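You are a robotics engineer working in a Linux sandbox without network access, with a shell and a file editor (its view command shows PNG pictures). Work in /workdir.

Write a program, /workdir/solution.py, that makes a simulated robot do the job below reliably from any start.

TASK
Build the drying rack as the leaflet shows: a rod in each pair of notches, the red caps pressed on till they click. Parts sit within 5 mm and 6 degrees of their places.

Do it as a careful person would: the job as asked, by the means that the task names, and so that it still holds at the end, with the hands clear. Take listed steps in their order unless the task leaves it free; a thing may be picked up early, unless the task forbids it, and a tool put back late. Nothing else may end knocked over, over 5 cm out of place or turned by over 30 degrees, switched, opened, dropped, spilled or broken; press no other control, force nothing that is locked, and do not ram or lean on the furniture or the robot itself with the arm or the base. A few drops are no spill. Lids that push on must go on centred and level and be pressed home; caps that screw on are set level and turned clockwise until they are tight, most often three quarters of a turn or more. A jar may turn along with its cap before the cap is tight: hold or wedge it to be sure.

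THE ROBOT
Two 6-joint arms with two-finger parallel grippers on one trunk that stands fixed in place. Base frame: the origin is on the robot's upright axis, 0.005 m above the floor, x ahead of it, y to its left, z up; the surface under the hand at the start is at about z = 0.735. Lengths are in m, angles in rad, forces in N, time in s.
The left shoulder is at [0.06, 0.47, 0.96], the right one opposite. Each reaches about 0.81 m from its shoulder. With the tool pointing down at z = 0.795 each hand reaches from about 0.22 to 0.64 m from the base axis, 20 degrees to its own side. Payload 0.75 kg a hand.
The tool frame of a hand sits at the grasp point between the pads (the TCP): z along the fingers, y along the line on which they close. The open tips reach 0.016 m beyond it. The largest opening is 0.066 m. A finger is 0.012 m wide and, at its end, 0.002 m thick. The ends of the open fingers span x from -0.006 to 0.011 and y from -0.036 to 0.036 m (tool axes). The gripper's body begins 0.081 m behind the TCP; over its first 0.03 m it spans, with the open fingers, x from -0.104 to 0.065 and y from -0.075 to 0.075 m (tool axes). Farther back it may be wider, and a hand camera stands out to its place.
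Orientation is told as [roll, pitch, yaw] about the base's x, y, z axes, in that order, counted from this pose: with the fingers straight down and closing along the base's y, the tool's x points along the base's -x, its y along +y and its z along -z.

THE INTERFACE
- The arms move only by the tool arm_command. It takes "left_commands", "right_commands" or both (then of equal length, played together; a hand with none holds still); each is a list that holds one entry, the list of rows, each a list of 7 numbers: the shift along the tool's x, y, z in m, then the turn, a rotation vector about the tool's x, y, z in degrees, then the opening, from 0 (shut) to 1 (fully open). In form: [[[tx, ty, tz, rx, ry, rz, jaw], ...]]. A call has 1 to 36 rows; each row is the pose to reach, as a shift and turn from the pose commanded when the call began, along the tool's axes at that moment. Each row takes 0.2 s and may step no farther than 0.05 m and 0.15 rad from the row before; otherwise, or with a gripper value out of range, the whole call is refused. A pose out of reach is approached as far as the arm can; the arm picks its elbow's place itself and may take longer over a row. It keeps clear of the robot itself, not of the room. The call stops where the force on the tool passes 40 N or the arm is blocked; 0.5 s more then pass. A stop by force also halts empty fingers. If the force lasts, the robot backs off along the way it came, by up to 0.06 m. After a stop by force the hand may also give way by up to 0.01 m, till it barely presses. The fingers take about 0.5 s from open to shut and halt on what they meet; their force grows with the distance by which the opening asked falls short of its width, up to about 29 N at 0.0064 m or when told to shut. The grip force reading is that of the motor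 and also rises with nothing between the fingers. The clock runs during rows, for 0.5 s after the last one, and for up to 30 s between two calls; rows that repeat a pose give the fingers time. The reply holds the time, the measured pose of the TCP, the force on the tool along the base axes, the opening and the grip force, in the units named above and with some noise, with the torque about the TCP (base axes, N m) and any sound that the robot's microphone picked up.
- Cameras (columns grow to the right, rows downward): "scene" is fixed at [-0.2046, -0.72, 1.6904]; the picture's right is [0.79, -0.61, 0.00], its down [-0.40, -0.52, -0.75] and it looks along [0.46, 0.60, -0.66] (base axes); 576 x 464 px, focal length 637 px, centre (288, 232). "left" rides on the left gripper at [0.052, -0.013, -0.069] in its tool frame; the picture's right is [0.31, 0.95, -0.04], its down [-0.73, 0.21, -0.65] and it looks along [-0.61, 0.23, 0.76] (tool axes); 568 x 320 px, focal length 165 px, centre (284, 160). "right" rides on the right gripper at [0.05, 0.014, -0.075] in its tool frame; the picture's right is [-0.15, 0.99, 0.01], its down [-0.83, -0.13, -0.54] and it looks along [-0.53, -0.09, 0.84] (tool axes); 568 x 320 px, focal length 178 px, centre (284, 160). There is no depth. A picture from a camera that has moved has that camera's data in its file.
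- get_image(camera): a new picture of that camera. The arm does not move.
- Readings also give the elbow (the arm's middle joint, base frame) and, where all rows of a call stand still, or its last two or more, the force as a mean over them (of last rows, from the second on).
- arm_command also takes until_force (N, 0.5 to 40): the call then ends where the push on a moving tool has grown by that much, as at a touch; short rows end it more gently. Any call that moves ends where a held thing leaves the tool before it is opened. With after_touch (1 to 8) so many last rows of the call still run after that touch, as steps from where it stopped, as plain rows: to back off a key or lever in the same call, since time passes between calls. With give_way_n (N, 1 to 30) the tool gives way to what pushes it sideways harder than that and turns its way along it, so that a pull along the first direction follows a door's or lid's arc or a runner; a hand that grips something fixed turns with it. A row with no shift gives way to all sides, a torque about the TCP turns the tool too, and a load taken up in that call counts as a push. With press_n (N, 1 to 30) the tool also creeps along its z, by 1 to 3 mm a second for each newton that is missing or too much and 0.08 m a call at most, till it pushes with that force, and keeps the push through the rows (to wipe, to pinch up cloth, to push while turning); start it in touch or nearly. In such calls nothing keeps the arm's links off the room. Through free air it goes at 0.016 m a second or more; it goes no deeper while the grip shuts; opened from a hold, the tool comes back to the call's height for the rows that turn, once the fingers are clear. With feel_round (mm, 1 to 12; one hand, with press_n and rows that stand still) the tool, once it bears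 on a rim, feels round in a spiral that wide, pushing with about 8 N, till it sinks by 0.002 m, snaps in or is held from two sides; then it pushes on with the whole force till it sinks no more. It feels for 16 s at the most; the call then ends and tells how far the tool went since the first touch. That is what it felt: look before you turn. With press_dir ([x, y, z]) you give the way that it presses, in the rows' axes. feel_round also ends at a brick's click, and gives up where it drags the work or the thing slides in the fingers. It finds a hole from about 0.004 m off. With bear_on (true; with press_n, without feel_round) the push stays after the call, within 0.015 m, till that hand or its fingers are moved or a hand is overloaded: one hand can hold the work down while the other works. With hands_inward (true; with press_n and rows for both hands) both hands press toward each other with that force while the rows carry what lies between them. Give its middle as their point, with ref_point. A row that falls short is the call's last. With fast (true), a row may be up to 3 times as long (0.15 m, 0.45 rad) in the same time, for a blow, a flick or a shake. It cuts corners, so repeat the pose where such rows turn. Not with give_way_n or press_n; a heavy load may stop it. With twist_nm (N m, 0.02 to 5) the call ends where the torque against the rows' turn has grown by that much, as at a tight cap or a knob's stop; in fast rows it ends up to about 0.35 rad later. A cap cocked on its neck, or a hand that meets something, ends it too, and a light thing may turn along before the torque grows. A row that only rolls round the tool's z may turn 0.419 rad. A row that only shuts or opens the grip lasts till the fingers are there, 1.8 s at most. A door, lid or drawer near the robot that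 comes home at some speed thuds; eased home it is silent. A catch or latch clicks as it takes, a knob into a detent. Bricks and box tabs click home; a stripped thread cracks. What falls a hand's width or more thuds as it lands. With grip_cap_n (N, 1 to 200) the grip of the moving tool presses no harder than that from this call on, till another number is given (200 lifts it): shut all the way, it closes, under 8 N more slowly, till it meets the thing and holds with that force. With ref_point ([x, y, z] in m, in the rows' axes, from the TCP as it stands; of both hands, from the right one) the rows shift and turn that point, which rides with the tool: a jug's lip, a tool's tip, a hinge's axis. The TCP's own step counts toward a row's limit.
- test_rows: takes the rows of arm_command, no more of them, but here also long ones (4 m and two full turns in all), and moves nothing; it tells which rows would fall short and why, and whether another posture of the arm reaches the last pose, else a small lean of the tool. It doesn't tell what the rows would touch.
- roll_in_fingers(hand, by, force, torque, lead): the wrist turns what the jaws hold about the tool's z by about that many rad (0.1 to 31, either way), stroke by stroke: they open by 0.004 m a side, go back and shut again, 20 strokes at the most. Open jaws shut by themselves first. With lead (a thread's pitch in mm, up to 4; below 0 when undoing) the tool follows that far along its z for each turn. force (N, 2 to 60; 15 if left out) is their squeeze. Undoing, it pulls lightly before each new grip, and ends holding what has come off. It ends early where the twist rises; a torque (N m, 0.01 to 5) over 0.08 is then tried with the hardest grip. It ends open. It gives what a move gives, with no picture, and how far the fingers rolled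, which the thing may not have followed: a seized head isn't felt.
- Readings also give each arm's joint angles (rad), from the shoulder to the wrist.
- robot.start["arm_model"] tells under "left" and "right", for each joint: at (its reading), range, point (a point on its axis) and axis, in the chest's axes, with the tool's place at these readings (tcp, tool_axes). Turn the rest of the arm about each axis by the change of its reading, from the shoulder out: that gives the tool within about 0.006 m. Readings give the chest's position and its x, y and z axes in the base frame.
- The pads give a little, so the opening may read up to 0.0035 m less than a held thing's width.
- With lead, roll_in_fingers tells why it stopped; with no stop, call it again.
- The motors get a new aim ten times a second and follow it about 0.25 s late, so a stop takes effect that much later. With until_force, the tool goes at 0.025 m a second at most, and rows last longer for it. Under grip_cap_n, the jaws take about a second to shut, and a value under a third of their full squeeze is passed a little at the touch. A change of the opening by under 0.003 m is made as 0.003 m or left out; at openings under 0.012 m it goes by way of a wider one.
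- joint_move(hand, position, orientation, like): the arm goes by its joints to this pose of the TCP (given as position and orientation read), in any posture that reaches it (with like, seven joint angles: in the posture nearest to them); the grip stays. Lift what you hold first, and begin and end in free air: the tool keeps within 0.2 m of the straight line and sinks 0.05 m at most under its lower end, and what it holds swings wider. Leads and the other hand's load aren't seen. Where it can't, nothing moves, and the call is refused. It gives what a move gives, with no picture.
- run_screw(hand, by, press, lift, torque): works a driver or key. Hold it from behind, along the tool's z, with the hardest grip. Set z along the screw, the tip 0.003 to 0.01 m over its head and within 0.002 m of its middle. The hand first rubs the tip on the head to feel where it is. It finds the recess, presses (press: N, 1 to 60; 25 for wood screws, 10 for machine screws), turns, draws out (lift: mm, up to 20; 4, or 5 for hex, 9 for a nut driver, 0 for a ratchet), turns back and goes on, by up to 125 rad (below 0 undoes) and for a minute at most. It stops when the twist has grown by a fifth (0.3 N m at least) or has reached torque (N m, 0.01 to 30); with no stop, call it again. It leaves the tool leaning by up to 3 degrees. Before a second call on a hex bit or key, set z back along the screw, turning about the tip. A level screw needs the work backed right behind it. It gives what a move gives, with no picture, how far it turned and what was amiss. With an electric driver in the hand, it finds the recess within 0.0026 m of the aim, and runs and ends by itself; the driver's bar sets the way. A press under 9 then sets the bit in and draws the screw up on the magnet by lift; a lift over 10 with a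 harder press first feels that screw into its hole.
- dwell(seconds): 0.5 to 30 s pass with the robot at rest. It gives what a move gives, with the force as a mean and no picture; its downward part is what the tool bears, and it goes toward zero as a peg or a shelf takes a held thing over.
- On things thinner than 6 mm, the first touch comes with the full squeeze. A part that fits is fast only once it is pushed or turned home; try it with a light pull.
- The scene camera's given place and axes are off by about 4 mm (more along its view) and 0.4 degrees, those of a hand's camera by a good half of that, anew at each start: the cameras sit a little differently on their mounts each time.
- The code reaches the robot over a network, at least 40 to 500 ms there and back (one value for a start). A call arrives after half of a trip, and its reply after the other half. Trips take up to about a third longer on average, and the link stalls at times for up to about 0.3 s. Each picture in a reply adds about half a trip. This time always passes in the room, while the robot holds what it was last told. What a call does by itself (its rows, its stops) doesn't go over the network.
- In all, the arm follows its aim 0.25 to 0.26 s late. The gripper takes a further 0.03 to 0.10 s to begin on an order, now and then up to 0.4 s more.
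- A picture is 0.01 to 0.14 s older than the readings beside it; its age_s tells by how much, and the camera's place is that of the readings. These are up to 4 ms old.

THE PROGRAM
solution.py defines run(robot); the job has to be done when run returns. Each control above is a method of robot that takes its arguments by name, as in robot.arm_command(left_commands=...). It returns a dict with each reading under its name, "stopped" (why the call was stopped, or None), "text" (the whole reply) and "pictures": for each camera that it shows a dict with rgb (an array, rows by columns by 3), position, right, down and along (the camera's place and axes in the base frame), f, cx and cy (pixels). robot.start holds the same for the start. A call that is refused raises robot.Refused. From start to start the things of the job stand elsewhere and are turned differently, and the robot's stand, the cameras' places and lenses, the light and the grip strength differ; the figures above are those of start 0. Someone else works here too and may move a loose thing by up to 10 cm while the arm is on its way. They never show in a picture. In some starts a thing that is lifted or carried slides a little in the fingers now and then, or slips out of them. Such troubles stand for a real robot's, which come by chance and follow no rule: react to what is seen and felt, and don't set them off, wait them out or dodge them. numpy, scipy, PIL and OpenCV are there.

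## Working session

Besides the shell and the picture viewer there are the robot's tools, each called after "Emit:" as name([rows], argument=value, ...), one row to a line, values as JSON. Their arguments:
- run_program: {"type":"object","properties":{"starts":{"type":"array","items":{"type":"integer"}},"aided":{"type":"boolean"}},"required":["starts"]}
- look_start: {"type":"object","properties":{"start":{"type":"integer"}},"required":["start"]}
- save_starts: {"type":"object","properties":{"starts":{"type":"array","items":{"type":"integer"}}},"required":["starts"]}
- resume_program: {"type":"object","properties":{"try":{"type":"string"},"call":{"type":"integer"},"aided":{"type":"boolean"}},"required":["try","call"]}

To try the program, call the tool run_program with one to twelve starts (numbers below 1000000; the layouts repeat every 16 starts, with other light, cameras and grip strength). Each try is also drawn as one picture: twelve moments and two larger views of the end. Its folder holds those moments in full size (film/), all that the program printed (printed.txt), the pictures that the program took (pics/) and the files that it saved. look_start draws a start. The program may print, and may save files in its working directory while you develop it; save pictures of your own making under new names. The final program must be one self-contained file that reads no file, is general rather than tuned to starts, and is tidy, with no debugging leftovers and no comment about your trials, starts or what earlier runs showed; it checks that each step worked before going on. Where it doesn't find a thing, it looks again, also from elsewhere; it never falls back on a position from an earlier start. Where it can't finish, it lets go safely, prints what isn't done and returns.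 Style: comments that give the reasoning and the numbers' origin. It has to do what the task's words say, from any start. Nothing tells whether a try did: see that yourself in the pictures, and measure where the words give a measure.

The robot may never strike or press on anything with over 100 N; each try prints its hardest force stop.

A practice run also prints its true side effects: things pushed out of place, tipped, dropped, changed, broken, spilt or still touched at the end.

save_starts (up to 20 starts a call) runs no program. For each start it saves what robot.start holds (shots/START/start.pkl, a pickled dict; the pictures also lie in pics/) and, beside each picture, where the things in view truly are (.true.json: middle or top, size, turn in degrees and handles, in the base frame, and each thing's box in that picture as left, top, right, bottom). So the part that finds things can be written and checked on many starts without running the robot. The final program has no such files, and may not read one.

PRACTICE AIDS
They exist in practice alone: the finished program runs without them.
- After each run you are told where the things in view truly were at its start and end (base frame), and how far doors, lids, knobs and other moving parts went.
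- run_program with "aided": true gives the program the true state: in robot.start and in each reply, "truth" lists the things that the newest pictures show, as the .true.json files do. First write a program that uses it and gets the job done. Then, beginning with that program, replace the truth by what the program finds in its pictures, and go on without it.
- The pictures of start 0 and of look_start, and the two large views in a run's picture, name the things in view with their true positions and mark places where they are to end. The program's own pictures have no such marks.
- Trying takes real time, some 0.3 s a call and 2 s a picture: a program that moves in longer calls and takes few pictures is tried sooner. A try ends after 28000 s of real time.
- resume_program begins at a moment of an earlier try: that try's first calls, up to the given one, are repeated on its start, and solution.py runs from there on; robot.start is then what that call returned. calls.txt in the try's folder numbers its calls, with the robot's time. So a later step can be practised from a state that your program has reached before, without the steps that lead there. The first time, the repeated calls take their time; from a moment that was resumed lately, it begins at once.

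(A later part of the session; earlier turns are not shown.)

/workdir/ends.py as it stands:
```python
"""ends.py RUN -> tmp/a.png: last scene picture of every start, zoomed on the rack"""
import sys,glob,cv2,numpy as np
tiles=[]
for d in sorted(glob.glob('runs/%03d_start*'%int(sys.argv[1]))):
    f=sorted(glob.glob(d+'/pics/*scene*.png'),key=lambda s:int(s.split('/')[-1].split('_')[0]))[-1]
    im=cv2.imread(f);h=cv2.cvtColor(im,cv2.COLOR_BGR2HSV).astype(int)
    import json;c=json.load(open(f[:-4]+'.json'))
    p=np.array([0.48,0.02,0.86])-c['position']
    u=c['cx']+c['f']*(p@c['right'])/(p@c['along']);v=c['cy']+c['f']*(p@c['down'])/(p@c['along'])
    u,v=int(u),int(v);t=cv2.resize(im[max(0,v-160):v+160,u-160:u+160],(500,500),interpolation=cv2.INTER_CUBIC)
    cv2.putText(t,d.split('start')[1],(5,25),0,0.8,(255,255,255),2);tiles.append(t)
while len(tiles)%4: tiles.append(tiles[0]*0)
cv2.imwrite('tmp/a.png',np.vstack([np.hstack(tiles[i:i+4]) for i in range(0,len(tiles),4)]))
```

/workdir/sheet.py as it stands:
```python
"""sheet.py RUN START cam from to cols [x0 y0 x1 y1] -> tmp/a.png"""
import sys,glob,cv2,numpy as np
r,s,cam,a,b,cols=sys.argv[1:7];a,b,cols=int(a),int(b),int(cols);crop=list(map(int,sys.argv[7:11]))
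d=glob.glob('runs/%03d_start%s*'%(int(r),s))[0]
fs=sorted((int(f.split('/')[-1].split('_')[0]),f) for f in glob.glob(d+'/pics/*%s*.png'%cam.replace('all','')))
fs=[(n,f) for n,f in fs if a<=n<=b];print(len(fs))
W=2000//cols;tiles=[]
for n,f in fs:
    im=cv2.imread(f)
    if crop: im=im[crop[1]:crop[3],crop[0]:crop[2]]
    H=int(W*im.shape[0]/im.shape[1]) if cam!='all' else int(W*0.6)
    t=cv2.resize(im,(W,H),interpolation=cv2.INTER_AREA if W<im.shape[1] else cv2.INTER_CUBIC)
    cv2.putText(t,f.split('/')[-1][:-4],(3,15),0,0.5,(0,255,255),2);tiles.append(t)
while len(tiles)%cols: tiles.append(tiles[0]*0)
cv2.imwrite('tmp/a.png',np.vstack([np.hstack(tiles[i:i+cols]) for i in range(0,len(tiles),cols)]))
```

Emit:
run_program(starts=[218,219,220,221,222,223])

```text
start 218: the program ran to its end; ended at 2292 s after 1325 calls; force stops 0; side effects: none; picture: runs/042_start218/film.png
truly, at the start (base frame, m): drying rack base middle [0.526, 0.051, 0.753], turned -66.0 degrees; wooden rack post middle [0.699, -0.232, 0.751], turned -161.0 degrees; wooden rack post middle [0.664, -0.244, 0.751], turned -161.0 degrees; wooden rack post middle [0.628, -0.256, 0.751], turned -161.0 degrees; wooden rack post middle [0.593, -0.269, 0.751], turned -161.0 degrees; teal notched rail middle [0.514, -0.293, 0.747], turned -161.0 degrees; teal notched rail middle [0.433, -0.333, 0.747], turned 21.0 degrees; wooden drying rod middle [0.396, 0.453, 0.75], turned 103.0 degrees; wooden drying rod middle [0.404, 0.422, 0.75], turned -77.0 degrees; wooden drying rod middle [0.411, 0.391, 0.75], turned -77.0 degrees; wooden drying rod middle [0.418, 0.36, 0.75], turned -77.0 degrees; yellow notched rail middle [0.476, -0.307, 0.747], turned 19.0 degrees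; yellow notched rail middle [0.558, -0.288, 0.747], turned -162.0 degrees; wooden drying rod middle [0.426, 0.329, 0.75], turned -77.0 degrees; wooden drying rod middle [0.433, 0.299, 0.75], turned -77.0 degrees; wooden drying rod middle [0.44, 0.268, 0.75], turned -77.0 degrees
truly, at the end (base frame, m): drying rack base middle [0.526, 0.051, 0.753], turned -66.0 degrees; wooden rack post middle [0.402, 0.13, 0.845], turned 48.0 degrees; wooden rack post middle [0.503, -0.095, 0.845], turned 72.0 degrees; wooden rack post middle [0.549, 0.196, 0.845], turned 175.0 degrees; wooden rack post middle [0.651, -0.029, 0.845], turned 48.0 degrees; teal notched rail middle [0.476, 0.163, 0.848], turned 114.0 degrees; teal notched rail middle [0.577, -0.063, 0.848], turned 114.0 degrees; wooden drying rod middle [0.575, 0.073, 0.857], turned -156.0 degrees; wooden drying rod middle [0.544, 0.056, 0.857], turned -156.0 degrees; wooden drying rod middle [0.51, 0.044, 0.857], turned -156.0 degrees; wooden drying rod middle [0.478, 0.028, 0.857], turned 24.0 degrees; yellow notched rail middle [0.577, -0.063, 0.927], turned -66.0 degrees; yellow notched rail middle [0.476, 0.163, 0.927], turned 114.0 degrees; wooden drying rod middle [0.575, 0.072, 0.936], turned -156.0 degrees; wooden drying rod middle [0.542, 0.058, 0.936], turned -156.0 degrees; wooden drying rod middle [0.509, 0.044, 0.936], turned 24.0 degrees
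Setback: something is in the way of the right hand
The rack is built, and all caps have clicked.

start 219: the program ran to its end; ended at 2064 s after 1160 calls; force stops 0; side effects: none; picture: runs/042_start219/film.png
truly, at the start (base frame, m): drying rack base middle [0.46, 0.0, 0.77], turned -75.0 degrees; wooden rack post middle [0.624, -0.241, 0.768], turned -157.0 degrees; wooden rack post middle [0.591, -0.256, 0.768], turned -157.0 degrees; wooden rack post middle [0.559, -0.27, 0.768], turned -157.0 degrees; wooden rack post middle [0.526, -0.284, 0.768], turned -157.0 degrees; teal notched rail middle [0.381, -0.343, 0.764], turned -157.0 degrees; teal notched rail middle [0.452, -0.312, 0.764], turned 23.0 degrees; wooden drying rod middle [0.363, 0.415, 0.767], turned -84.0 degrees; wooden drying rod middle [0.366, 0.385, 0.767], turned -84.0 degrees; wooden drying rod middle [0.369, 0.355, 0.767], turned -84.0 degrees; wooden drying rod middle [0.372, 0.325, 0.767], turned -84.0 degrees; yellow notched rail middle [0.488, -0.297, 0.764], turned -157.0 degrees; yellow notched rail middle [0.42, -0.334, 0.764], turned 26.0 degrees; wooden drying rod middle [0.376, 0.295, 0.767], turned -84.0 degrees; wooden drying rod middle [0.379, 0.265, 0.767], turned -84.0 degrees; wooden drying rod middle [0.382, 0.235, 0.767], turned -84.0 degrees
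truly, at the end (base frame, m): drying rack base middle [0.46, 0.0, 0.77], turned -75.0 degrees; wooden rack post middle [0.355, 0.093, 0.857], turned 27.0 degrees; wooden rack post middle [0.416, -0.134, 0.857], turned 99.0 degrees; wooden rack post middle [0.504, 0.133, 0.857], turned 64.0 degrees; teal notched rail middle [0.49, -0.114, 0.86], turned 105.0 degrees; teal notched rail middle [0.43, 0.113, 0.86], turned 105.0 degrees; wooden drying rod middle [0.51, 0.013, 0.869], turned 15.0 degrees; wooden drying rod middle [0.477, 0.005, 0.869], turned 15.0 degrees; wooden drying rod middle [0.444, -0.006, 0.869], turned -165.0 degrees; wooden drying rod middle [0.412, -0.015, 0.869], turned -165.0 degrees; yellow notched rail middle [0.43, 0.114, 0.936], turned 105.0 degrees; yellow notched rail middle [0.49, -0.114, 0.936], turned 105.0 degrees; wooden drying rod middle [0.509, 0.013, 0.944], turned -165.0 degrees; wooden drying rod middle [0.476, 0.004, 0.944], turned -165.0 degrees; wooden drying rod middle [0.443, -0.004, 0.944], turned -165.0 degrees; wooden drying rod middle [0.411, -0.013, 0.944], turned 15.0 degrees
Setback: no free way for the left arm
The rack is built, and all caps have clicked.

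start 220: the program ran to its end; ended at 1764 s after 1202 calls; force stops 0; side effects: none; picture: runs/042_start220/film.png
truly, at the start (base frame, m): drying rack base middle [0.524, 0.003, 0.765], turned -98.0 degrees; wooden rack post middle [0.649, -0.287, 0.762], turned 177.0 degrees; wooden rack post middle [0.611, -0.285, 0.762], turned 177.0 degrees; wooden rack post middle [0.574, -0.283, 0.762], turned 177.0 degrees; wooden rack post middle [0.536, -0.281, 0.762], turned 177.0 degrees; teal notched rail middle [0.494, -0.276, 0.758], turned 177.0 degrees; teal notched rail middle [0.453, -0.274, 0.758], turned 0.0 degrees; wooden drying rod middle [0.56, 0.441, 0.761], turned 86.0 degrees; wooden drying rod middle [0.558, 0.409, 0.761], turned -94.0 degrees; wooden drying rod middle [0.556, 0.377, 0.761], turned -94.0 degrees; wooden drying rod middle [0.553, 0.346, 0.761], turned -94.0 degrees; yellow notched rail middle [0.371, -0.269, 0.758], turned -5.0 degrees; yellow notched rail middle [0.412, -0.272, 0.758], turned 177.0 degrees; wooden drying rod middle [0.551, 0.314, 0.761], turned -94.0 degrees; wooden drying rod middle [0.549, 0.282, 0.761], turned -94.0 degrees; wooden drying rod middle [0.546, 0.25, 0.761], turned -94.0 degrees
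truly, at the end (base frame, m): drying rack base middle [0.524, 0.003, 0.765], turned -98.0 degrees; wooden rack post middle [0.426, -0.108, 0.857], turned 96.0 degrees; wooden rack post middle [0.461, 0.138, 0.857], turned 61.0 degrees; wooden rack post middle [0.587, -0.132, 0.857], turned 63.0 degrees; teal notched rail middle [0.507, -0.12, 0.86], turned 82.0 degrees; teal notched rail middle [0.542, 0.126, 0.86], turned 82.0 degrees; wooden drying rod middle [0.578, -0.005, 0.869], turned -8.0 degrees; wooden drying rod middle [0.543, 0.002, 0.869], turned -8.0 degrees; wooden drying rod middle [0.507, 0.006, 0.869], turned 172.0 degrees; wooden drying rod middle [0.472, 0.011, 0.869], turned 172.0 degrees; yellow notched rail middle [0.542, 0.126, 0.94], turned 82.0 degrees; yellow notched rail middle [0.506, -0.12, 0.94], turned 82.0 degrees; wooden drying rod middle [0.577, -0.004, 0.949], turned 172.0 degrees; wooden drying rod middle [0.542, 0.001, 0.949], turned 172.0 degrees; wooden drying rod middle [0.507, 0.006, 0.949], turned 172.0 degrees; wooden drying rod middle [0.471, 0.012, 0.949], turned -8.0 degrees
The rack is built, and all caps have clicked.

start 221: the program ran to its end; ended at 2133 s after 1444 calls; force stops 0; side effects: none; picture: runs/042_start221/film.png
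truly, at the start (base frame, m): drying rack base middle [0.566, 0.029, 0.769], turned -71.0 degrees; wooden rack post middle [0.733, -0.234, 0.767], turned -171.0 degrees; wooden rack post middle [0.697, -0.24, 0.767], turned -171.0 degrees; wooden rack post middle [0.66, -0.246, 0.767], turned -171.0 degrees; wooden rack post middle [0.623, -0.253, 0.767], turned -171.0 degrees; teal notched rail middle [0.541, -0.274, 0.763], turned 6.0 degrees; teal notched rail middle [0.5, -0.261, 0.763], turned -173.0 degrees; wooden drying rod middle [0.442, 0.447, 0.766], turned -71.0 degrees; wooden drying rod middle [0.453, 0.418, 0.766], turned -71.0 degrees; wooden drying rod middle [0.463, 0.388, 0.766], turned -71.0 degrees; wooden drying rod middle [0.473, 0.359, 0.766], turned -71.0 degrees; yellow notched rail middle [0.463, -0.276, 0.763], turned -171.0 degrees; yellow notched rail middle [0.582, -0.256, 0.763], turned 9.0 degrees; wooden drying rod middle [0.484, 0.329, 0.766], turned -71.0 degrees; wooden drying rod middle [0.494, 0.299, 0.766], turned -71.0 degrees; wooden drying rod middle [0.504, 0.27, 0.766], turned -71.0 degrees
truly, at the end (base frame, m): drying rack base middle [0.566, 0.029, 0.769], turned -71.0 degrees; wooden rack post middle [0.45, 0.119, 0.86], turned 60.0 degrees; wooden rack post middle [0.529, -0.112, 0.86], turned -53.0 degrees; wooden rack post middle [0.602, 0.171, 0.86], turned -151.0 degrees; wooden rack post middle [0.681, -0.06, 0.86], turned 0.0 degrees; teal notched rail middle [0.527, 0.145, 0.863], turned -71.0 degrees; teal notched rail middle [0.606, -0.087, 0.863], turned 109.0 degrees; wooden drying rod middle [0.616, 0.046, 0.872], turned -161.0 degrees; wooden drying rod middle [0.583, 0.034, 0.872], turned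 -161.0 degrees; wooden drying rod middle [0.549, 0.023, 0.872], turned -161.0 degrees; wooden drying rod middle [0.517, 0.011, 0.872], turned -161.0 degrees; yellow notched rail middle [0.526, 0.145, 0.941], turned 109.0 degrees; yellow notched rail middle [0.605, -0.086, 0.941], turned -72.0 degrees; wooden drying rod middle [0.616, 0.046, 0.95], turned -161.0 degrees; wooden drying rod middle [0.582, 0.035, 0.95], turned -161.0 degrees; wooden drying rod middle [0.549, 0.023, 0.95], turned 19.0 degrees
Setback: no way to bring the post to its place
Setback: the right arm stopped: stopped in row 1 (right hand): the held thing left the tool; the commanded pose is now the measured one
Setback: no free way for the left arm
Setback: no free way for the left arm
Setback: the cap isn't where it was seen
The rack is built, and all caps have clicked.

start 222: the program ran to its end; ended at 1752 s after 1225 calls; force stops 0; side effects: none; picture: runs/042_start222/film.png
truly, at the start (base frame, m): drying rack base middle [0.549, -0.03, 0.765], turned -94.0 degrees; wooden rack post middle [0.621, -0.349, 0.762], turned 174.0 degrees; wooden rack post middle [0.582, -0.345, 0.762], turned 174.0 degrees; wooden rack post middle [0.542, -0.341, 0.762], turned 174.0 degrees; wooden rack post middle [0.503, -0.336, 0.762], turned 174.0 degrees; teal notched rail middle [0.459, -0.328, 0.758], turned 174.0 degrees; teal notched rail middle [0.368, -0.328, 0.758], turned 172.0 degrees; wooden drying rod middle [0.613, 0.403, 0.761], turned 80.0 degrees; wooden drying rod middle [0.607, 0.37, 0.761], turned -100.0 degrees; wooden drying rod middle [0.601, 0.337, 0.761], turned -100.0 degrees; wooden drying rod middle [0.596, 0.304, 0.761], turned -100.0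 degrees; yellow notched rail middle [0.331, -0.314, 0.758], turned 174.0 degrees; yellow notched rail middle [0.416, -0.323, 0.758], turned 174.0 degrees; wooden drying rod middle [0.59, 0.271, 0.761], turned -100.0 degrees; wooden drying rod middle [0.584, 0.238, 0.761], turned -100.0 degrees; wooden drying rod middle [0.579, 0.205, 0.761], turned -100.0 degrees
truly, at the end (base frame, m): drying rack base middle [0.467, -0.041, 0.765], turned -96.0 degrees; wooden rack post middle [0.368, -0.162, 0.862], turned -40.0 degrees; wooden rack post middle [0.538, -0.181, 0.862], turned -41.0 degrees; teal notched rail middle [0.454, -0.171, 0.865], turned -96.0 degrees; teal notched rail middle [0.482, 0.088, 0.865], turned 84.0 degrees; wooden drying rod middle [0.487, -0.044, 0.874], turned -6.0 degrees; wooden drying rod middle [0.524, -0.048, 0.874], turned 174.0 degrees; wooden drying rod middle [0.449, -0.04, 0.874], turned 174.0 degrees; wooden drying rod middle [0.411, -0.036, 0.874], turned 174.0 degrees; yellow notched rail middle [0.482, 0.088, 0.948], turned -96.0 degrees; yellow notched rail middle [0.454, -0.171, 0.948], turned 84.0 degrees; wooden drying rod middle [0.524, -0.048, 0.958], turned 174.0 degrees; wooden drying rod middle [0.486, -0.044, 0.958], turned 174.0 degrees; wooden drying rod middle [0.449, -0.039, 0.958], turned -6.0 degrees; wooden drying rod middle [0.411, -0.035, 0.958], turned 174.0 degrees; red post cap middle [0.368, -0.162, 0.963], turned 155.0 degrees
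Setback: the base was moved meanwhile
Setback: a post had to be searched for
The rack is built, and all caps have clicked.

start 223: the program ran to its end; ended at 1844 s after 1205 calls; force stops 0; side effects: none; picture: runs/042_start223/film.png
truly, at the start (base frame, m): drying rack base middle [0.504, -0.119, 0.755], turned -110.0 degrees; wooden rack post middle [0.619, -0.394, 0.752], turned -166.0 degrees; wooden rack post middle [0.583, -0.403, 0.752], turned 14.0 degrees; wooden rack post middle [0.548, -0.411, 0.752], turned 14.0 degrees; wooden rack post middle [0.513, -0.42, 0.752], turned 14.0 degrees; teal notched rail middle [0.475, -0.426, 0.749], turned -166.0 degrees; teal notched rail middle [0.355, -0.474, 0.749], turned 14.0 degrees; wooden drying rod middle [0.548, 0.319, 0.751], turned -82.0 degrees; wooden drying rod middle [0.553, 0.289, 0.751], turned -82.0 degrees; wooden drying rod middle [0.557, 0.259, 0.751], turned -82.0 degrees; wooden drying rod middle [0.561, 0.229, 0.751], turned -82.0 degrees; yellow notched rail middle [0.399, -0.445, 0.749], turned 14.0 degrees; yellow notched rail middle [0.437, -0.435, 0.749], turned -166.0 degrees; wooden drying rod middle [0.565, 0.199, 0.751], turned -82.0 degrees; wooden drying rod middle [0.57, 0.169, 0.751], turned -82.0 degrees; wooden drying rod middle [0.574, 0.139, 0.751], turned -82.0 degrees
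truly, at the end (base frame, m): drying rack base middle [0.504, -0.119, 0.755], turned -110.0 degrees; wooden rack post middle [0.39, -0.203, 0.842], turned 96.0 degrees; wooden rack post middle [0.472, 0.019, 0.842], turned 84.0 degrees; wooden rack post middle [0.536, -0.257, 0.842], turned 97.0 degrees; wooden rack post middle [0.618, -0.035, 0.842], turned 65.0 degrees; teal notched rail middle [0.464, -0.23, 0.845], turned 70.0 degrees; teal notched rail middle [0.545, -0.009, 0.845], turned 70.0 degrees; wooden drying rod middle [0.552, -0.139, 0.854], turned 160.0 degrees; wooden drying rod middle [0.52, -0.127, 0.854], turned 160.0 degrees; wooden drying rod middle [0.488, -0.114, 0.854], turned 160.0 degrees; wooden drying rod middle [0.455, -0.104, 0.854], turned 160.0 degrees; yellow notched rail middle [0.545, -0.009, 0.921], turned 69.0 degrees; yellow notched rail middle [0.463, -0.23, 0.921], turned 70.0 degrees; wooden drying rod middle [0.552, -0.138, 0.93], turned 160.0 degrees; wooden drying rod middle [0.521, -0.124, 0.93], turned 160.0 degrees; wooden drying rod middle [0.488, -0.114, 0.93], turned 159.0 degrees
The rack is built, and all caps have clicked.
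```

```bash
cd /workdir && python ends.py 42 && cmp solution.py tmp/final_042.py && echo same
```

```text
same
```

View /workdir/tmp/a.png

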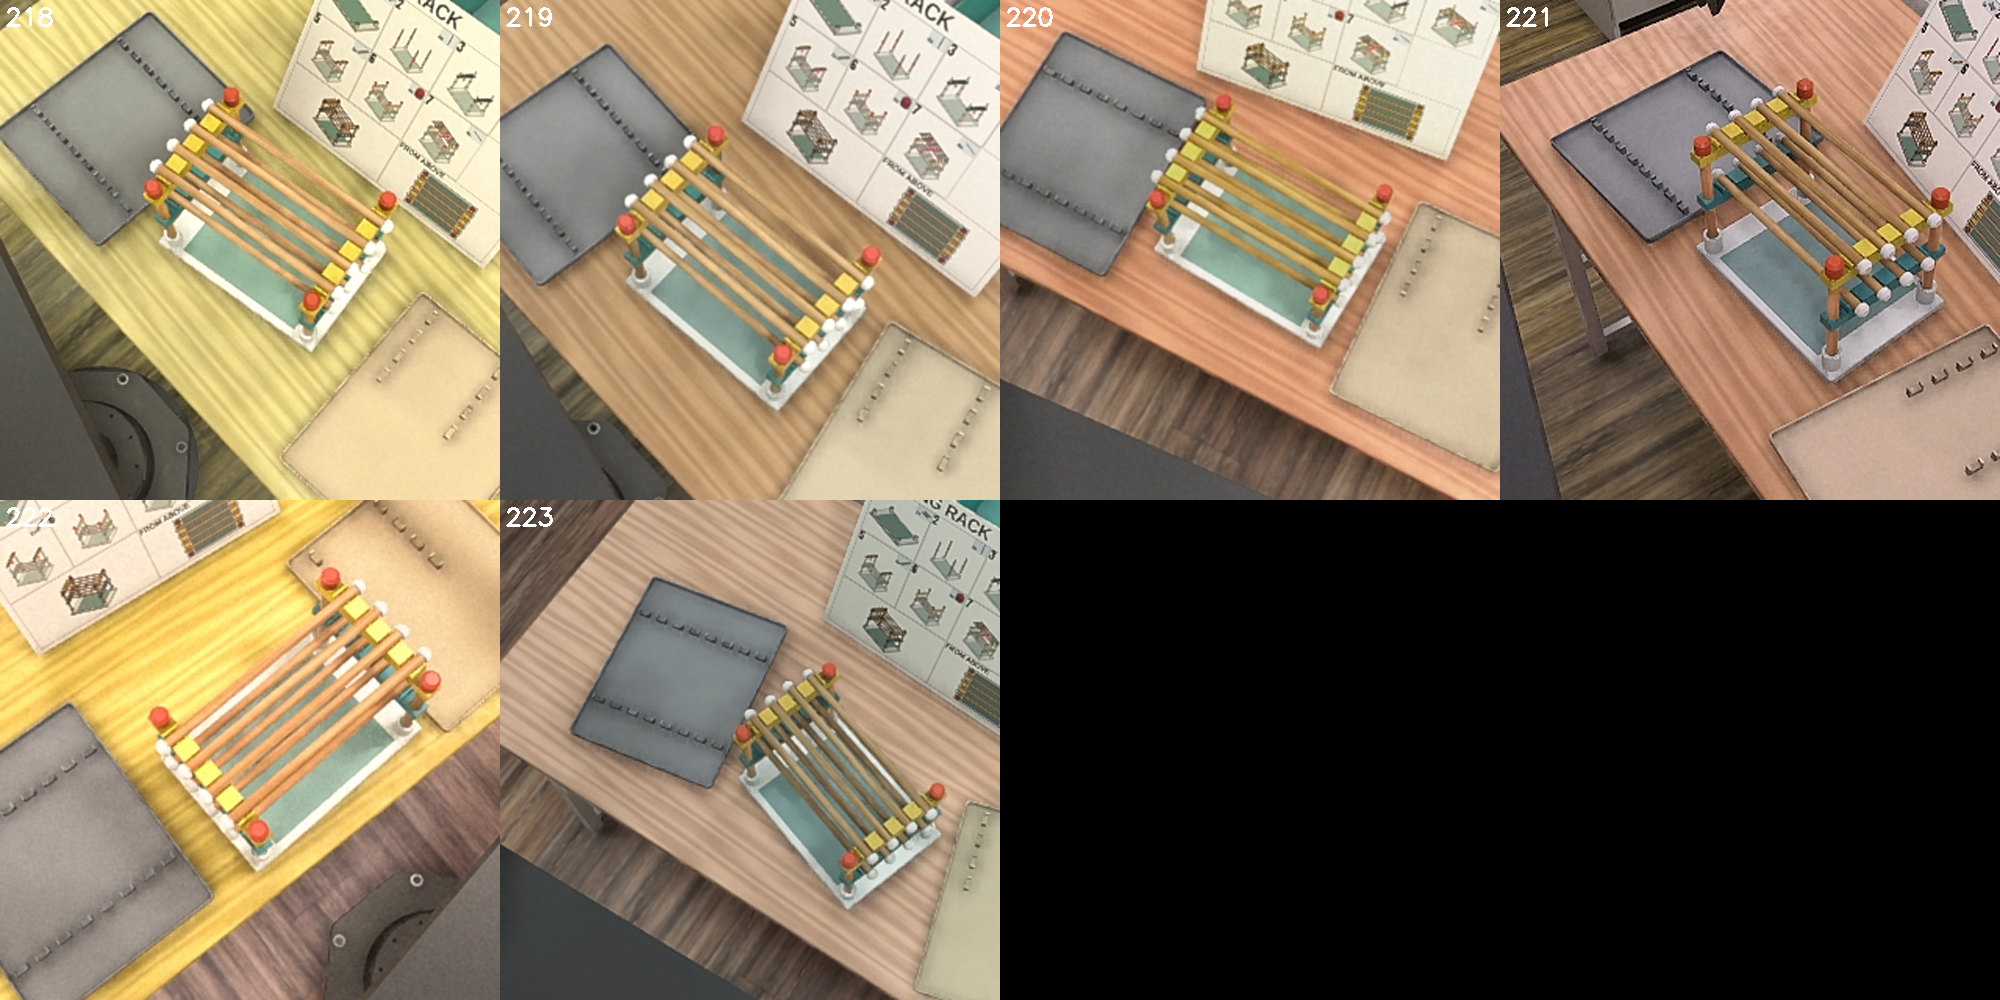

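Emit:
run_program(starts=[224,225,226,227,228,229])

```text
start 224: the program ran to its end; ended at 1927 s after 1241 calls; force stops 0; side effects: none; picture: runs/043_start224/film.png
truly, at the start (base frame, m): drying rack base middle [0.42, 0.141, 0.756], turned -74.0 degrees; wooden rack post middle [0.628, -0.138, 0.754], turned -168.0 degrees; wooden rack post middle [0.593, -0.145, 0.754], turned -168.0 degrees; wooden rack post middle [0.558, -0.152, 0.754], turned -168.0 degrees; wooden rack post middle [0.523, -0.159, 0.754], turned -168.0 degrees; teal notched rail middle [0.483, -0.165, 0.75], turned -168.0 degrees; teal notched rail middle [0.406, -0.186, 0.75], turned -169.0 degrees; wooden drying rod middle [0.306, 0.532, 0.753], turned 105.0 degrees; wooden drying rod middle [0.314, 0.503, 0.753], turned -75.0 degrees; wooden drying rod middle [0.321, 0.474, 0.753], turned -75.0 degrees; wooden drying rod middle [0.329, 0.445, 0.753], turned -75.0 degrees; yellow notched rail middle [0.37, -0.188, 0.75], turned -168.0 degrees; yellow notched rail middle [0.445, -0.172, 0.75], turned -168.0 degrees; wooden drying rod middle [0.337, 0.416, 0.753], turned -75.0 degrees; wooden drying rod middle [0.345, 0.387, 0.753], turned -75.0 degrees; wooden drying rod middle [0.352, 0.358, 0.753], turned -75.0 degrees
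truly, at the end (base frame, m): drying rack base middle [0.42, 0.141, 0.756], turned -74.0 degrees; wooden rack post middle [0.313, 0.232, 0.843], turned 15.0 degrees; wooden rack post middle [0.378, 0.006, 0.843], turned 83.0 degrees; wooden rack post middle [0.461, 0.275, 0.843], turned -177.0 degrees; wooden rack post middle [0.526, 0.049, 0.843], turned 66.0 degrees; teal notched rail middle [0.387, 0.253, 0.846], turned 106.0 degrees; teal notched rail middle [0.453, 0.028, 0.846], turned -74.0 degrees; wooden drying rod middle [0.437, 0.145, 0.854], turned 16.0 degrees; wooden drying rod middle [0.469, 0.156, 0.854], turned -164.0 degrees; wooden drying rod middle [0.404, 0.136, 0.854], turned -164.0 degrees; wooden drying rod middle [0.372, 0.127, 0.854], turned -164.0 degrees; yellow notched rail middle [0.452, 0.028, 0.921], turned 106.0 degrees; yellow notched rail middle [0.388, 0.253, 0.921], turned 106.0 degrees; wooden drying rod middle [0.469, 0.155, 0.929], turned -164.0 degrees; wooden drying rod middle [0.437, 0.146, 0.929], turned -164.0 degrees; wooden drying rod middle [0.404, 0.136, 0.929], turned -164.0 degrees
The rack is built, and all caps have clicked.

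start 225: the program ran to its end; ended at 2078 s after 1392 calls; force stops 0; side effects: none; picture: runs/043_start225/film.png
truly, at the start (base frame, m): drying rack base middle [0.519, 0.03, 0.761], turned -104.0 degrees; wooden rack post middle [0.581, -0.275, 0.759], turned -176.0 degrees; wooden rack post middle [0.544, -0.278, 0.759], turned -176.0 degrees; wooden rack post middle [0.507, -0.281, 0.759], turned -176.0 degrees; wooden rack post middle [0.468, -0.268, 0.759], turned 4.0 degrees; teal notched rail middle [0.389, -0.277, 0.755], turned -174.0 degrees; teal notched rail middle [0.348, -0.29, 0.755], turned -178.0 degrees; wooden drying rod middle [0.418, 0.445, 0.758], turned 95.0 degrees; wooden drying rod middle [0.421, 0.414, 0.758], turned -85.0 degrees; wooden drying rod middle [0.423, 0.383, 0.758], turned -85.0 degrees; wooden drying rod middle [0.426, 0.351, 0.758], turned -85.0 degrees; yellow notched rail middle [0.428, -0.284, 0.755], turned 4.0 degrees; yellow notched rail middle [0.301, -0.306, 0.755], turned 3.0 degrees; wooden drying rod middle [0.428, 0.32, 0.758], turned -85.0 degrees; wooden drying rod middle [0.431, 0.289, 0.758], turned -85.0 degrees; wooden drying rod middle [0.433, 0.257, 0.758], turned -85.0 degrees
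truly, at the end (base frame, m): drying rack base middle [0.519, 0.03, 0.761], turned -104.0 degrees; wooden rack post middle [0.412, -0.069, 0.852], turned 94.0 degrees; wooden rack post middle [0.471, 0.169, 0.852], turned 66.0 degrees; wooden rack post middle [0.627, 0.13, 0.852], turned 83.0 degrees; teal notched rail middle [0.49, -0.089, 0.855], turned 76.0 degrees; teal notched rail middle [0.549, 0.149, 0.855], turned -104.0 degrees; wooden drying rod middle [0.571, 0.016, 0.864], turned 166.0 degrees; wooden drying rod middle [0.537, 0.024, 0.864], turned -14.0 degrees; wooden drying rod middle [0.502, 0.034, 0.864], turned 166.0 degrees; wooden drying rod middle [0.468, 0.042, 0.864], turned 166.0 degrees; yellow notched rail middle [0.49, -0.089, 0.933], turned -104.0 degrees; yellow notched rail middle [0.549, 0.149, 0.933], turned -104.0 degrees; wooden drying rod middle [0.571, 0.018, 0.942], turned 166.0 degrees; wooden drying rod middle [0.537, 0.026, 0.942], turned 166.0 degrees; wooden drying rod middle [0.503, 0.036, 0.942], turned -14.0 degrees; wooden drying rod middle [0.468, 0.043, 0.942], turned -14.0 degrees
Setback: the fingers don't get round the post
Setback: the cap doesn't go in
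The rack is built, and all caps have clicked.

start 226: the program ran to its end; ended at 2307 s after 1260 calls; force stops 0; side effects: none; picture: runs/043_start226/film.png
truly, at the start (base frame, m): drying rack base middle [0.399, 0.166, 0.763], turned -66.0 degrees; wooden rack post middle [0.596, -0.067, 0.761], turned -164.0 degrees; wooden rack post middle [0.562, -0.077, 0.761], turned -164.0 degrees; wooden rack post middle [0.527, -0.086, 0.761], turned -164.0 degrees; wooden rack post middle [0.493, -0.096, 0.761], turned -164.0 degrees; teal notched rail middle [0.416, -0.114, 0.757], turned 16.0 degrees; teal notched rail middle [0.342, -0.135, 0.757], turned 16.0 degrees; wooden drying rod middle [0.28, 0.594, 0.76], turned -79.0 degrees; wooden drying rod middle [0.285, 0.565, 0.76], turned -79.0 degrees; wooden drying rod middle [0.291, 0.535, 0.76], turned -79.0 degrees; wooden drying rod middle [0.297, 0.505, 0.76], turned -79.0 degrees; yellow notched rail middle [0.379, -0.125, 0.757], turned 16.0 degrees; yellow notched rail middle [0.453, -0.104, 0.757], turned 16.0 degrees; wooden drying rod middle [0.303, 0.476, 0.76], turned -79.0 degrees; wooden drying rod middle [0.309, 0.446, 0.76], turned -79.0 degrees; wooden drying rod middle [0.315, 0.417, 0.76], turned -79.0 degrees
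truly, at the end (base frame, m): drying rack base middle [0.318, 0.19, 0.763], turned -66.0 degrees; wooden rack post middle [0.2, 0.266, 0.85], turned 58.0 degrees; wooden rack post middle [0.295, 0.051, 0.85], turned 92.0 degrees; wooden rack post middle [0.341, 0.329, 0.85], turned 55.0 degrees; wooden rack post middle [0.436, 0.113, 0.85], turned 77.0 degrees; teal notched rail middle [0.271, 0.297, 0.853], turned -66.0 degrees; teal notched rail middle [0.366, 0.082, 0.853], turned -66.0 degrees; wooden drying rod middle [0.333, 0.198, 0.937], turned -156.0 degrees; wooden drying rod middle [0.364, 0.212, 0.937], turned -156.0 degrees; wooden drying rod middle [0.334, 0.196, 0.862], turned -156.0 degrees; wooden drying rod middle [0.365, 0.21, 0.862], turned -156.0 degrees; yellow notched rail middle [0.366, 0.083, 0.928], turned -66.0 degrees; yellow notched rail middle [0.271, 0.298, 0.928], turned -66.0 degrees; wooden drying rod middle [0.302, 0.184, 0.862], turned -156.0 degrees; wooden drying rod middle [0.272, 0.169, 0.862], turned -156.0 degrees; wooden drying rod middle [0.302, 0.184, 0.937], turned -156.0 degrees
Setback: the base was moved meanwhile
The rack is built, and all caps have clicked.

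start 227: the program ran to its end; ended at 2246 s after 1242 calls; force stops 0; side effects: none; picture: runs/043_start227/film.png
truly, at the start (base frame, m): drying rack base middle [0.481, -0.098, 0.772], turned -97.0 degrees; wooden rack post middle [0.631, -0.426, 0.769], turned 174.0 degrees; wooden rack post middle [0.591, -0.422, 0.769], turned 174.0 degrees; wooden rack post middle [0.551, -0.417, 0.769], turned 174.0 degrees; wooden rack post middle [0.511, -0.413, 0.769], turned 174.0 degrees; teal notched rail middle [0.467, -0.405, 0.765], turned 174.0 degrees; teal notched rail middle [0.424, -0.4, 0.765], turned -6.0 degrees; wooden drying rod middle [0.536, 0.343, 0.768], turned 86.0 degrees; wooden drying rod middle [0.534, 0.309, 0.768], turned -94.0 degrees; wooden drying rod middle [0.532, 0.275, 0.768], turned -94.0 degrees; wooden drying rod middle [0.529, 0.241, 0.768], turned -94.0 degrees; yellow notched rail middle [0.337, -0.403, 0.765], turned 178.0 degrees; yellow notched rail middle [0.38, -0.404, 0.765], turned -4.0 degrees; wooden drying rod middle [0.527, 0.208, 0.768], turned -94.0 degrees; wooden drying rod middle [0.525, 0.174, 0.768], turned -94.0 degrees; wooden drying rod middle [0.522, 0.14, 0.768], turned -94.0 degrees
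truly, at the end (base frame, m): drying rack base middle [0.481, -0.098, 0.772], turned -97.0 degrees; wooden rack post middle [0.379, -0.218, 0.87], turned 112.0 degrees; wooden rack post middle [0.411, 0.044, 0.87], turned 85.0 degrees; wooden rack post middle [0.552, -0.24, 0.87], turned -35.0 degrees; teal notched rail middle [0.466, -0.229, 0.873], turned -97.0 degrees; teal notched rail middle [0.498, 0.033, 0.873], turned -97.0 degrees; wooden drying rod middle [0.539, -0.103, 0.882], turned -7.0 degrees; wooden drying rod middle [0.501, -0.1, 0.882], turned 173.0 degrees; wooden drying rod middle [0.463, -0.095, 0.882], turned 173.0 degrees; wooden drying rod middle [0.426, -0.09, 0.882], turned 173.0 degrees; yellow notched rail middle [0.498, 0.034, 0.958], turned 83.0 degrees; yellow notched rail middle [0.466, -0.228, 0.958], turned -97.0 degrees; wooden drying rod middle [0.527, 0.207, 0.768], turned -94.0 degrees; wooden drying rod middle [0.525, 0.174, 0.768], turned -94.0 degrees; wooden drying rod middle [0.522, 0.14, 0.768], turned -94.0 degrees; wooden drying rod middle [0.52, 0.106, 0.768], turned -94.0 degrees
Setback: the teal rail isn't home
Setback: the right arm stopped: stopped in row 3 (right hand): the held thing left the tool; the commanded pose is now the measured one
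Setback: the cap isn't on its post
Setback: a cap had to be searched for
Setback: no hand gets at the cap
Setback: no hand gets at the cap
Setback: no hand gets at the cap
Setback: no hand gets at the cap
Setback: no hand gets at the cap
Setback: no hand gets at the cap
Setback: no hand gets at the cap
Setback: no hand gets at the cap
Setback: no hand gets at the cap
Setback: no hand gets at the cap
Setback: no hand gets at the cap
Setback: no hand gets at the cap
Not done: 1 of the 4 caps.
Not done: 4 of the 8 rods.

start 228: the program ran to its end; ended at 1926 s after 1232 calls; force stops 0; side effects: none; picture: runs/043_start228/film.png
truly, at the start (base frame, m): drying rack base middle [0.518, -0.002, 0.76], turned -105.0 degrees; wooden rack post middle [0.607, -0.307, 0.758], turned 171.0 degrees; wooden rack post middle [0.57, -0.301, 0.758], turned 171.0 degrees; wooden rack post middle [0.533, -0.296, 0.758], turned 171.0 degrees; wooden rack post middle [0.496, -0.29, 0.758], turned 171.0 degrees; teal notched rail middle [0.415, -0.274, 0.754], turned 171.0 degrees; teal notched rail middle [0.336, -0.262, 0.754], turned -9.0 degrees; wooden drying rod middle [0.615, 0.435, 0.757], turned 78.0 degrees; wooden drying rod middle [0.608, 0.404, 0.757], turned -102.0 degrees; wooden drying rod middle [0.601, 0.374, 0.757], turned -102.0 degrees; wooden drying rod middle [0.595, 0.343, 0.757], turned -102.0 degrees; yellow notched rail middle [0.455, -0.28, 0.754], turned 171.0 degrees; yellow notched rail middle [0.375, -0.268, 0.754], turned 174.0 degrees; wooden drying rod middle [0.588, 0.312, 0.757], turned -102.0 degrees; wooden drying rod middle [0.581, 0.281, 0.757], turned -102.0 degrees; wooden drying rod middle [0.574, 0.251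, 0.757], turned -102.0 degrees
truly, at the end (base frame, m): drying rack base middle [0.518, -0.002, 0.76], turned -105.0 degrees; wooden rack post middle [0.41, -0.1, 0.851], turned -25.0 degrees; wooden rack post middle [0.471, 0.137, 0.851], turned 62.0 degrees; wooden rack post middle [0.566, -0.141, 0.851], turned 68.0 degrees; wooden rack post middle [0.627, 0.097, 0.851], turned -168.0 degrees; teal notched rail middle [0.488, -0.121, 0.854], turned -104.0 degrees; teal notched rail middle [0.55, 0.117, 0.854], turned 75.0 degrees; wooden drying rod middle [0.536, -0.007, 0.941], turned -15.0 degrees; wooden drying rod middle [0.467, 0.01, 0.863], turned 165.0 degrees; wooden drying rod middle [0.536, -0.007, 0.863], turned 165.0 degrees; wooden drying rod middle [0.57, -0.017, 0.863], turned 165.0 degrees; yellow notched rail middle [0.488, -0.121, 0.932], turned 75.0 degrees; yellow notched rail middle [0.55, 0.117, 0.932], turned -104.0 degrees; wooden drying rod middle [0.501, 0.002, 0.863], turned 165.0 degrees; wooden drying rod middle [0.57, -0.015, 0.941], turned 165.0 degrees; wooden drying rod middle [0.502, 0.003, 0.941], turned -15.0 degrees
The rack is built, and all caps have clicked.

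start 229: the program ran to its end; ended at 2105 s after 1250 calls; force stops 0; side effects: none; picture: runs/043_start229/film.png
truly, at the start (base frame, m): drying rack base middle [0.567, -0.063, 0.768], turned -94.0 degrees; wooden rack post middle [0.619, -0.406, 0.766], turned 163.0 degrees; wooden rack post middle [0.575, -0.397, 0.765], turned 172.0 degrees; wooden rack post middle [0.537, -0.392, 0.765], turned 172.0 degrees; wooden rack post middle [0.499, -0.387, 0.765], turned 172.0 degrees; teal notched rail middle [0.335, -0.362, 0.761], turned 172.0 degrees; teal notched rail middle [0.376, -0.367, 0.761], turned 172.0 degrees; wooden drying rod middle [0.551, 0.377, 0.764], turned 83.0 degrees; wooden drying rod middle [0.547, 0.345, 0.764], turned -97.0 degrees; wooden drying rod middle [0.543, 0.313, 0.764], turned -97.0 degrees; wooden drying rod middle [0.539, 0.282, 0.764], turned -97.0 degrees; yellow notched rail middle [0.457, -0.378, 0.761], turned 172.0 degrees; yellow notched rail middle [0.417, -0.373, 0.761], turned -11.0 degrees; wooden drying rod middle [0.535, 0.25, 0.764], turned -97.0 degrees; wooden drying rod middle [0.531, 0.218, 0.764], turned -97.0 degrees; wooden drying rod middle [0.527, 0.186, 0.764], turned -97.0 degrees
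truly, at the end (base frame, m): drying rack base middle [0.567, -0.063, 0.768], turned -94.0 degrees; wooden rack post middle [0.477, -0.183, 0.861], turned -46.0 degrees; wooden rack post middle [0.494, 0.067, 0.861], turned 3.0 degrees; wooden rack post middle [0.641, -0.194, 0.861], turned -24.0 degrees; wooden rack post middle [0.658, 0.056, 0.861], turned 112.0 degrees; teal notched rail middle [0.576, 0.062, 0.864], turned 86.0 degrees; teal notched rail middle [0.558, -0.189, 0.864], turned 86.0 degrees; wooden drying rod middle [0.622, -0.065, 0.873], turned 176.0 degrees; wooden drying rod middle [0.585, -0.065, 0.873], turned 176.0 degrees; wooden drying rod middle [0.549, -0.063, 0.873], turned 176.0 degrees; wooden drying rod middle [0.513, -0.06, 0.873], turned 176.0 degrees; yellow notched rail middle [0.559, -0.189, 0.945], turned 87.0 degrees; yellow notched rail middle [0.576, 0.061, 0.945], turned 86.0 degrees; wooden drying rod middle [0.622, -0.068, 0.954], turned -4.0 degrees; wooden drying rod middle [0.586, -0.066, 0.954], turned 176.0 degrees; wooden drying rod middle [0.549, -0.064, 0.954], turned -4.0 degrees
The rack is built, and all caps have clicked.
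```

```bash
cd /workdir && python ends.py 43 && cp tmp/a.png tmp/b.png; ls runs/043_start227/pics | sort -n | grep png | tail -130 | sed 's/.png//; s/_left/l/; s/_right/r/; s/_scene/S/' | tr '\n' ' '
```

```text
875r 879l 881l 883l 887l 888r 890l 892l 902l 903r 908l 909r 910S 911l 912r 913S 914l 915r 916S 919r 922r 924r 928r 935S 936r 939r 947r 954l 960l 967S 968l 971r 973r 975r 982l 983r 985r 987r 989r 999l 1000r 1007l 1010l 1025r 1027r 1032r 1039S 1040r 1042l 1045l 1046r 1048l 1057l 1058r 1063l 1064r 1072l 1073r 1080r 1082S 1085r 1087r 1089r 1091r 1093r 1095r 1097r 1100r 1104r 1111S 1112r 1114l 1116l 1120l 1121r 1123l 1132l 1133r 1140r 1145r 1157r 1159r 1163r 1171S 1172r 1174l 1178l 1179r 1184l 1185r 1192l 1197l 1211S 1215r 1217S 1219r 1221S 1223r 1225r 1227S 1229r 1231r 1233S 1235r 1237r 1239S 1241r 1243r 1245S 1247r 1250r 1252S 1254r 1256r 1258S 1260r 1262r 1264S 1266r 1268r 1270S 1272r 1274r 1276S 1278r 1280r 1282S 1284r 1286r 1288S 
```

View /workdir/tmp/b.png

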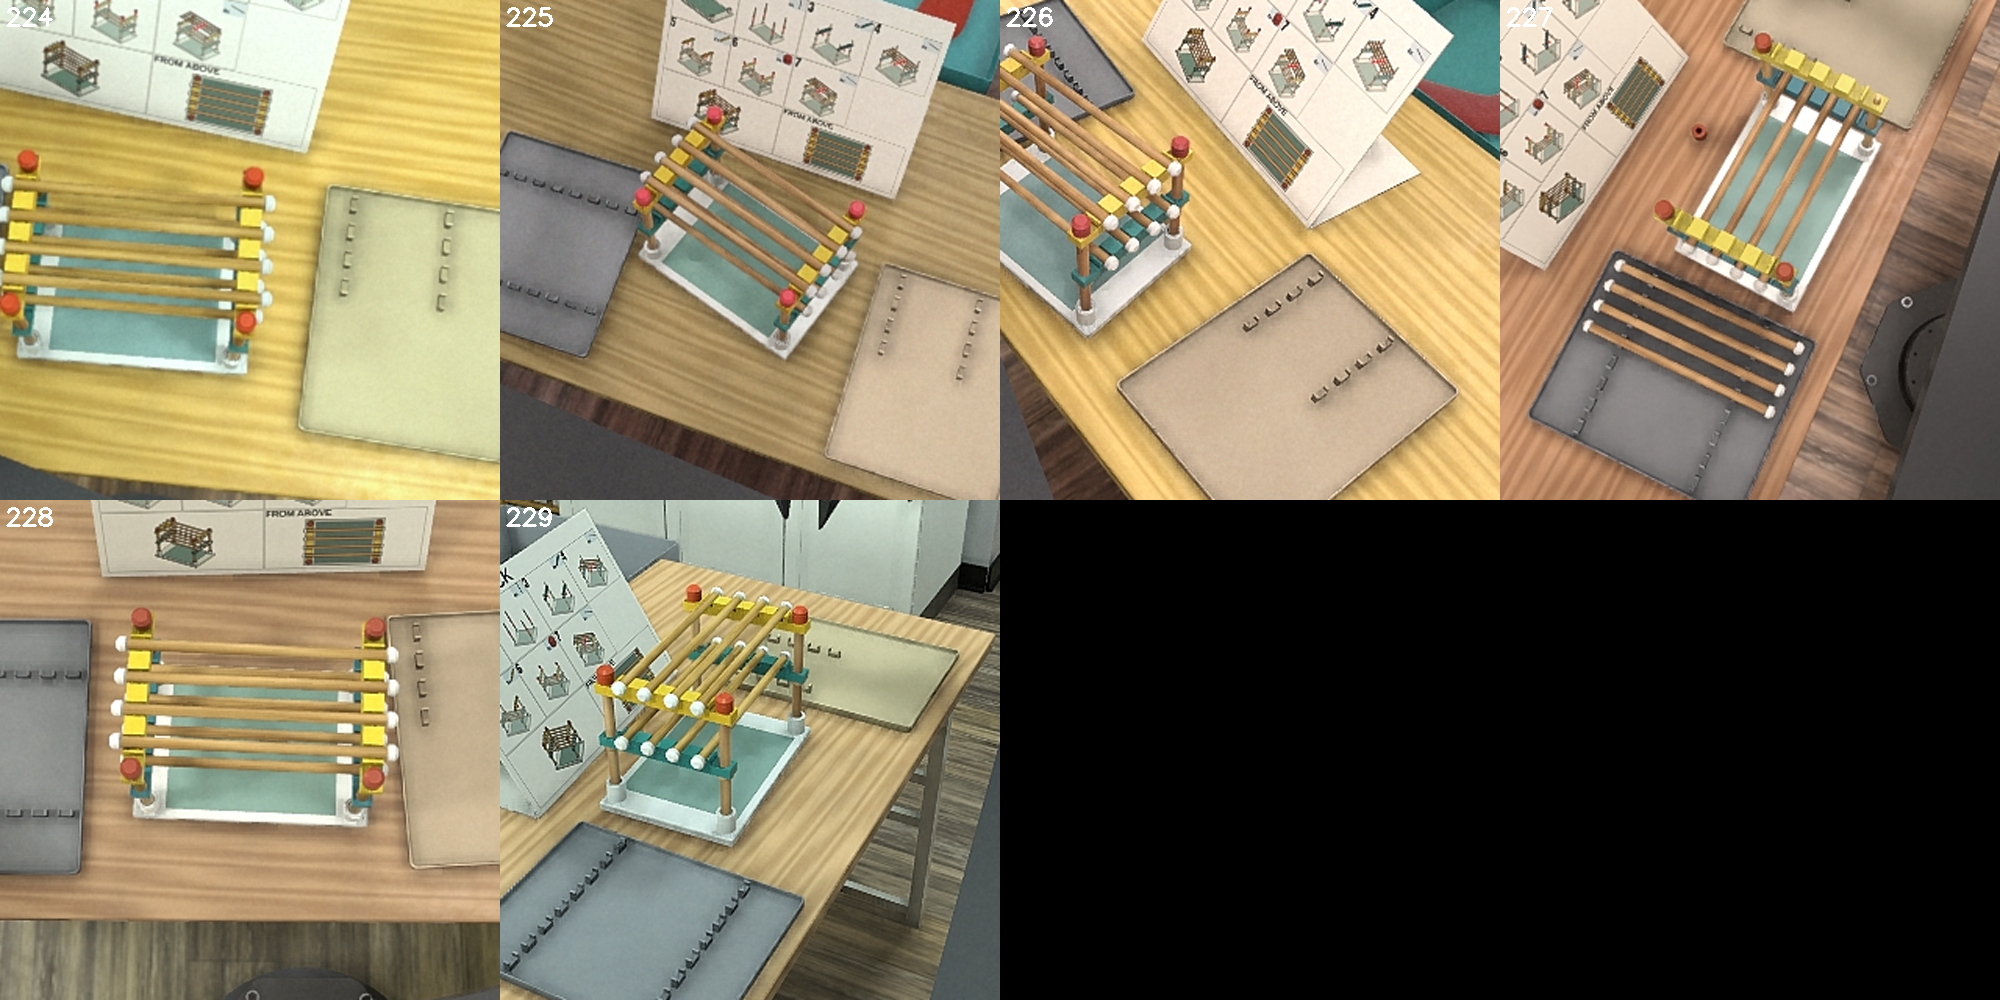

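```bash
cd /workdir && python sheet.py 43 227 all 1027 1104 5; sed -n '/^9[89][0-9] /p;/^10[0-3][0-9] /p' runs/043_start227/calls.txt | awk '{printf "%s:%s%s ", $1,$2,($4=="get_image"?"I":"")}'
```

```text
25
980:1643.3I 981:1648.6 982:1648.9I 983:1650.3 984:1652.0 985:1653.1 986:1654.2 987:1654.5I 988:1656.2 989:1657.2 990:1658.4 991:1659.8 992:1661.6 993:1667.6 994:1668.0I 995:1668.5I 996:1673.4 997:1673.8I 998:1675.5 999:1676.5 1000:1676.8I 1001:1677.4I 1002:1680.7 1003:1681.0I 1004:1682.5 1005:1683.5 1006:1684.5 1007:1685.5 1008:1686.6 1009:1687.7 1010:1688.7 1011:1689.7 1012:1690.0I 1013:1690.6I 1014:1691.9 1015:1692.9 1016:1693.9 1017:1695.0 1018:1695.3I 1019:1695.9I 1020:1697.2 1021:1698.2 1022:1699.3 1023:1700.3 1024:1701.3 1025:1702.4 1026:1703.4 1027:1703.7I 1028:1704.3I 1029:1705.6 1030:1706.8 1031:1708.2 1032:1709.8 1033:1716.7 1034:1719.2 1035:1719.5I 1036:1722.1 1037:1722.5I 1038:1728.1 1039:1729.8 
```

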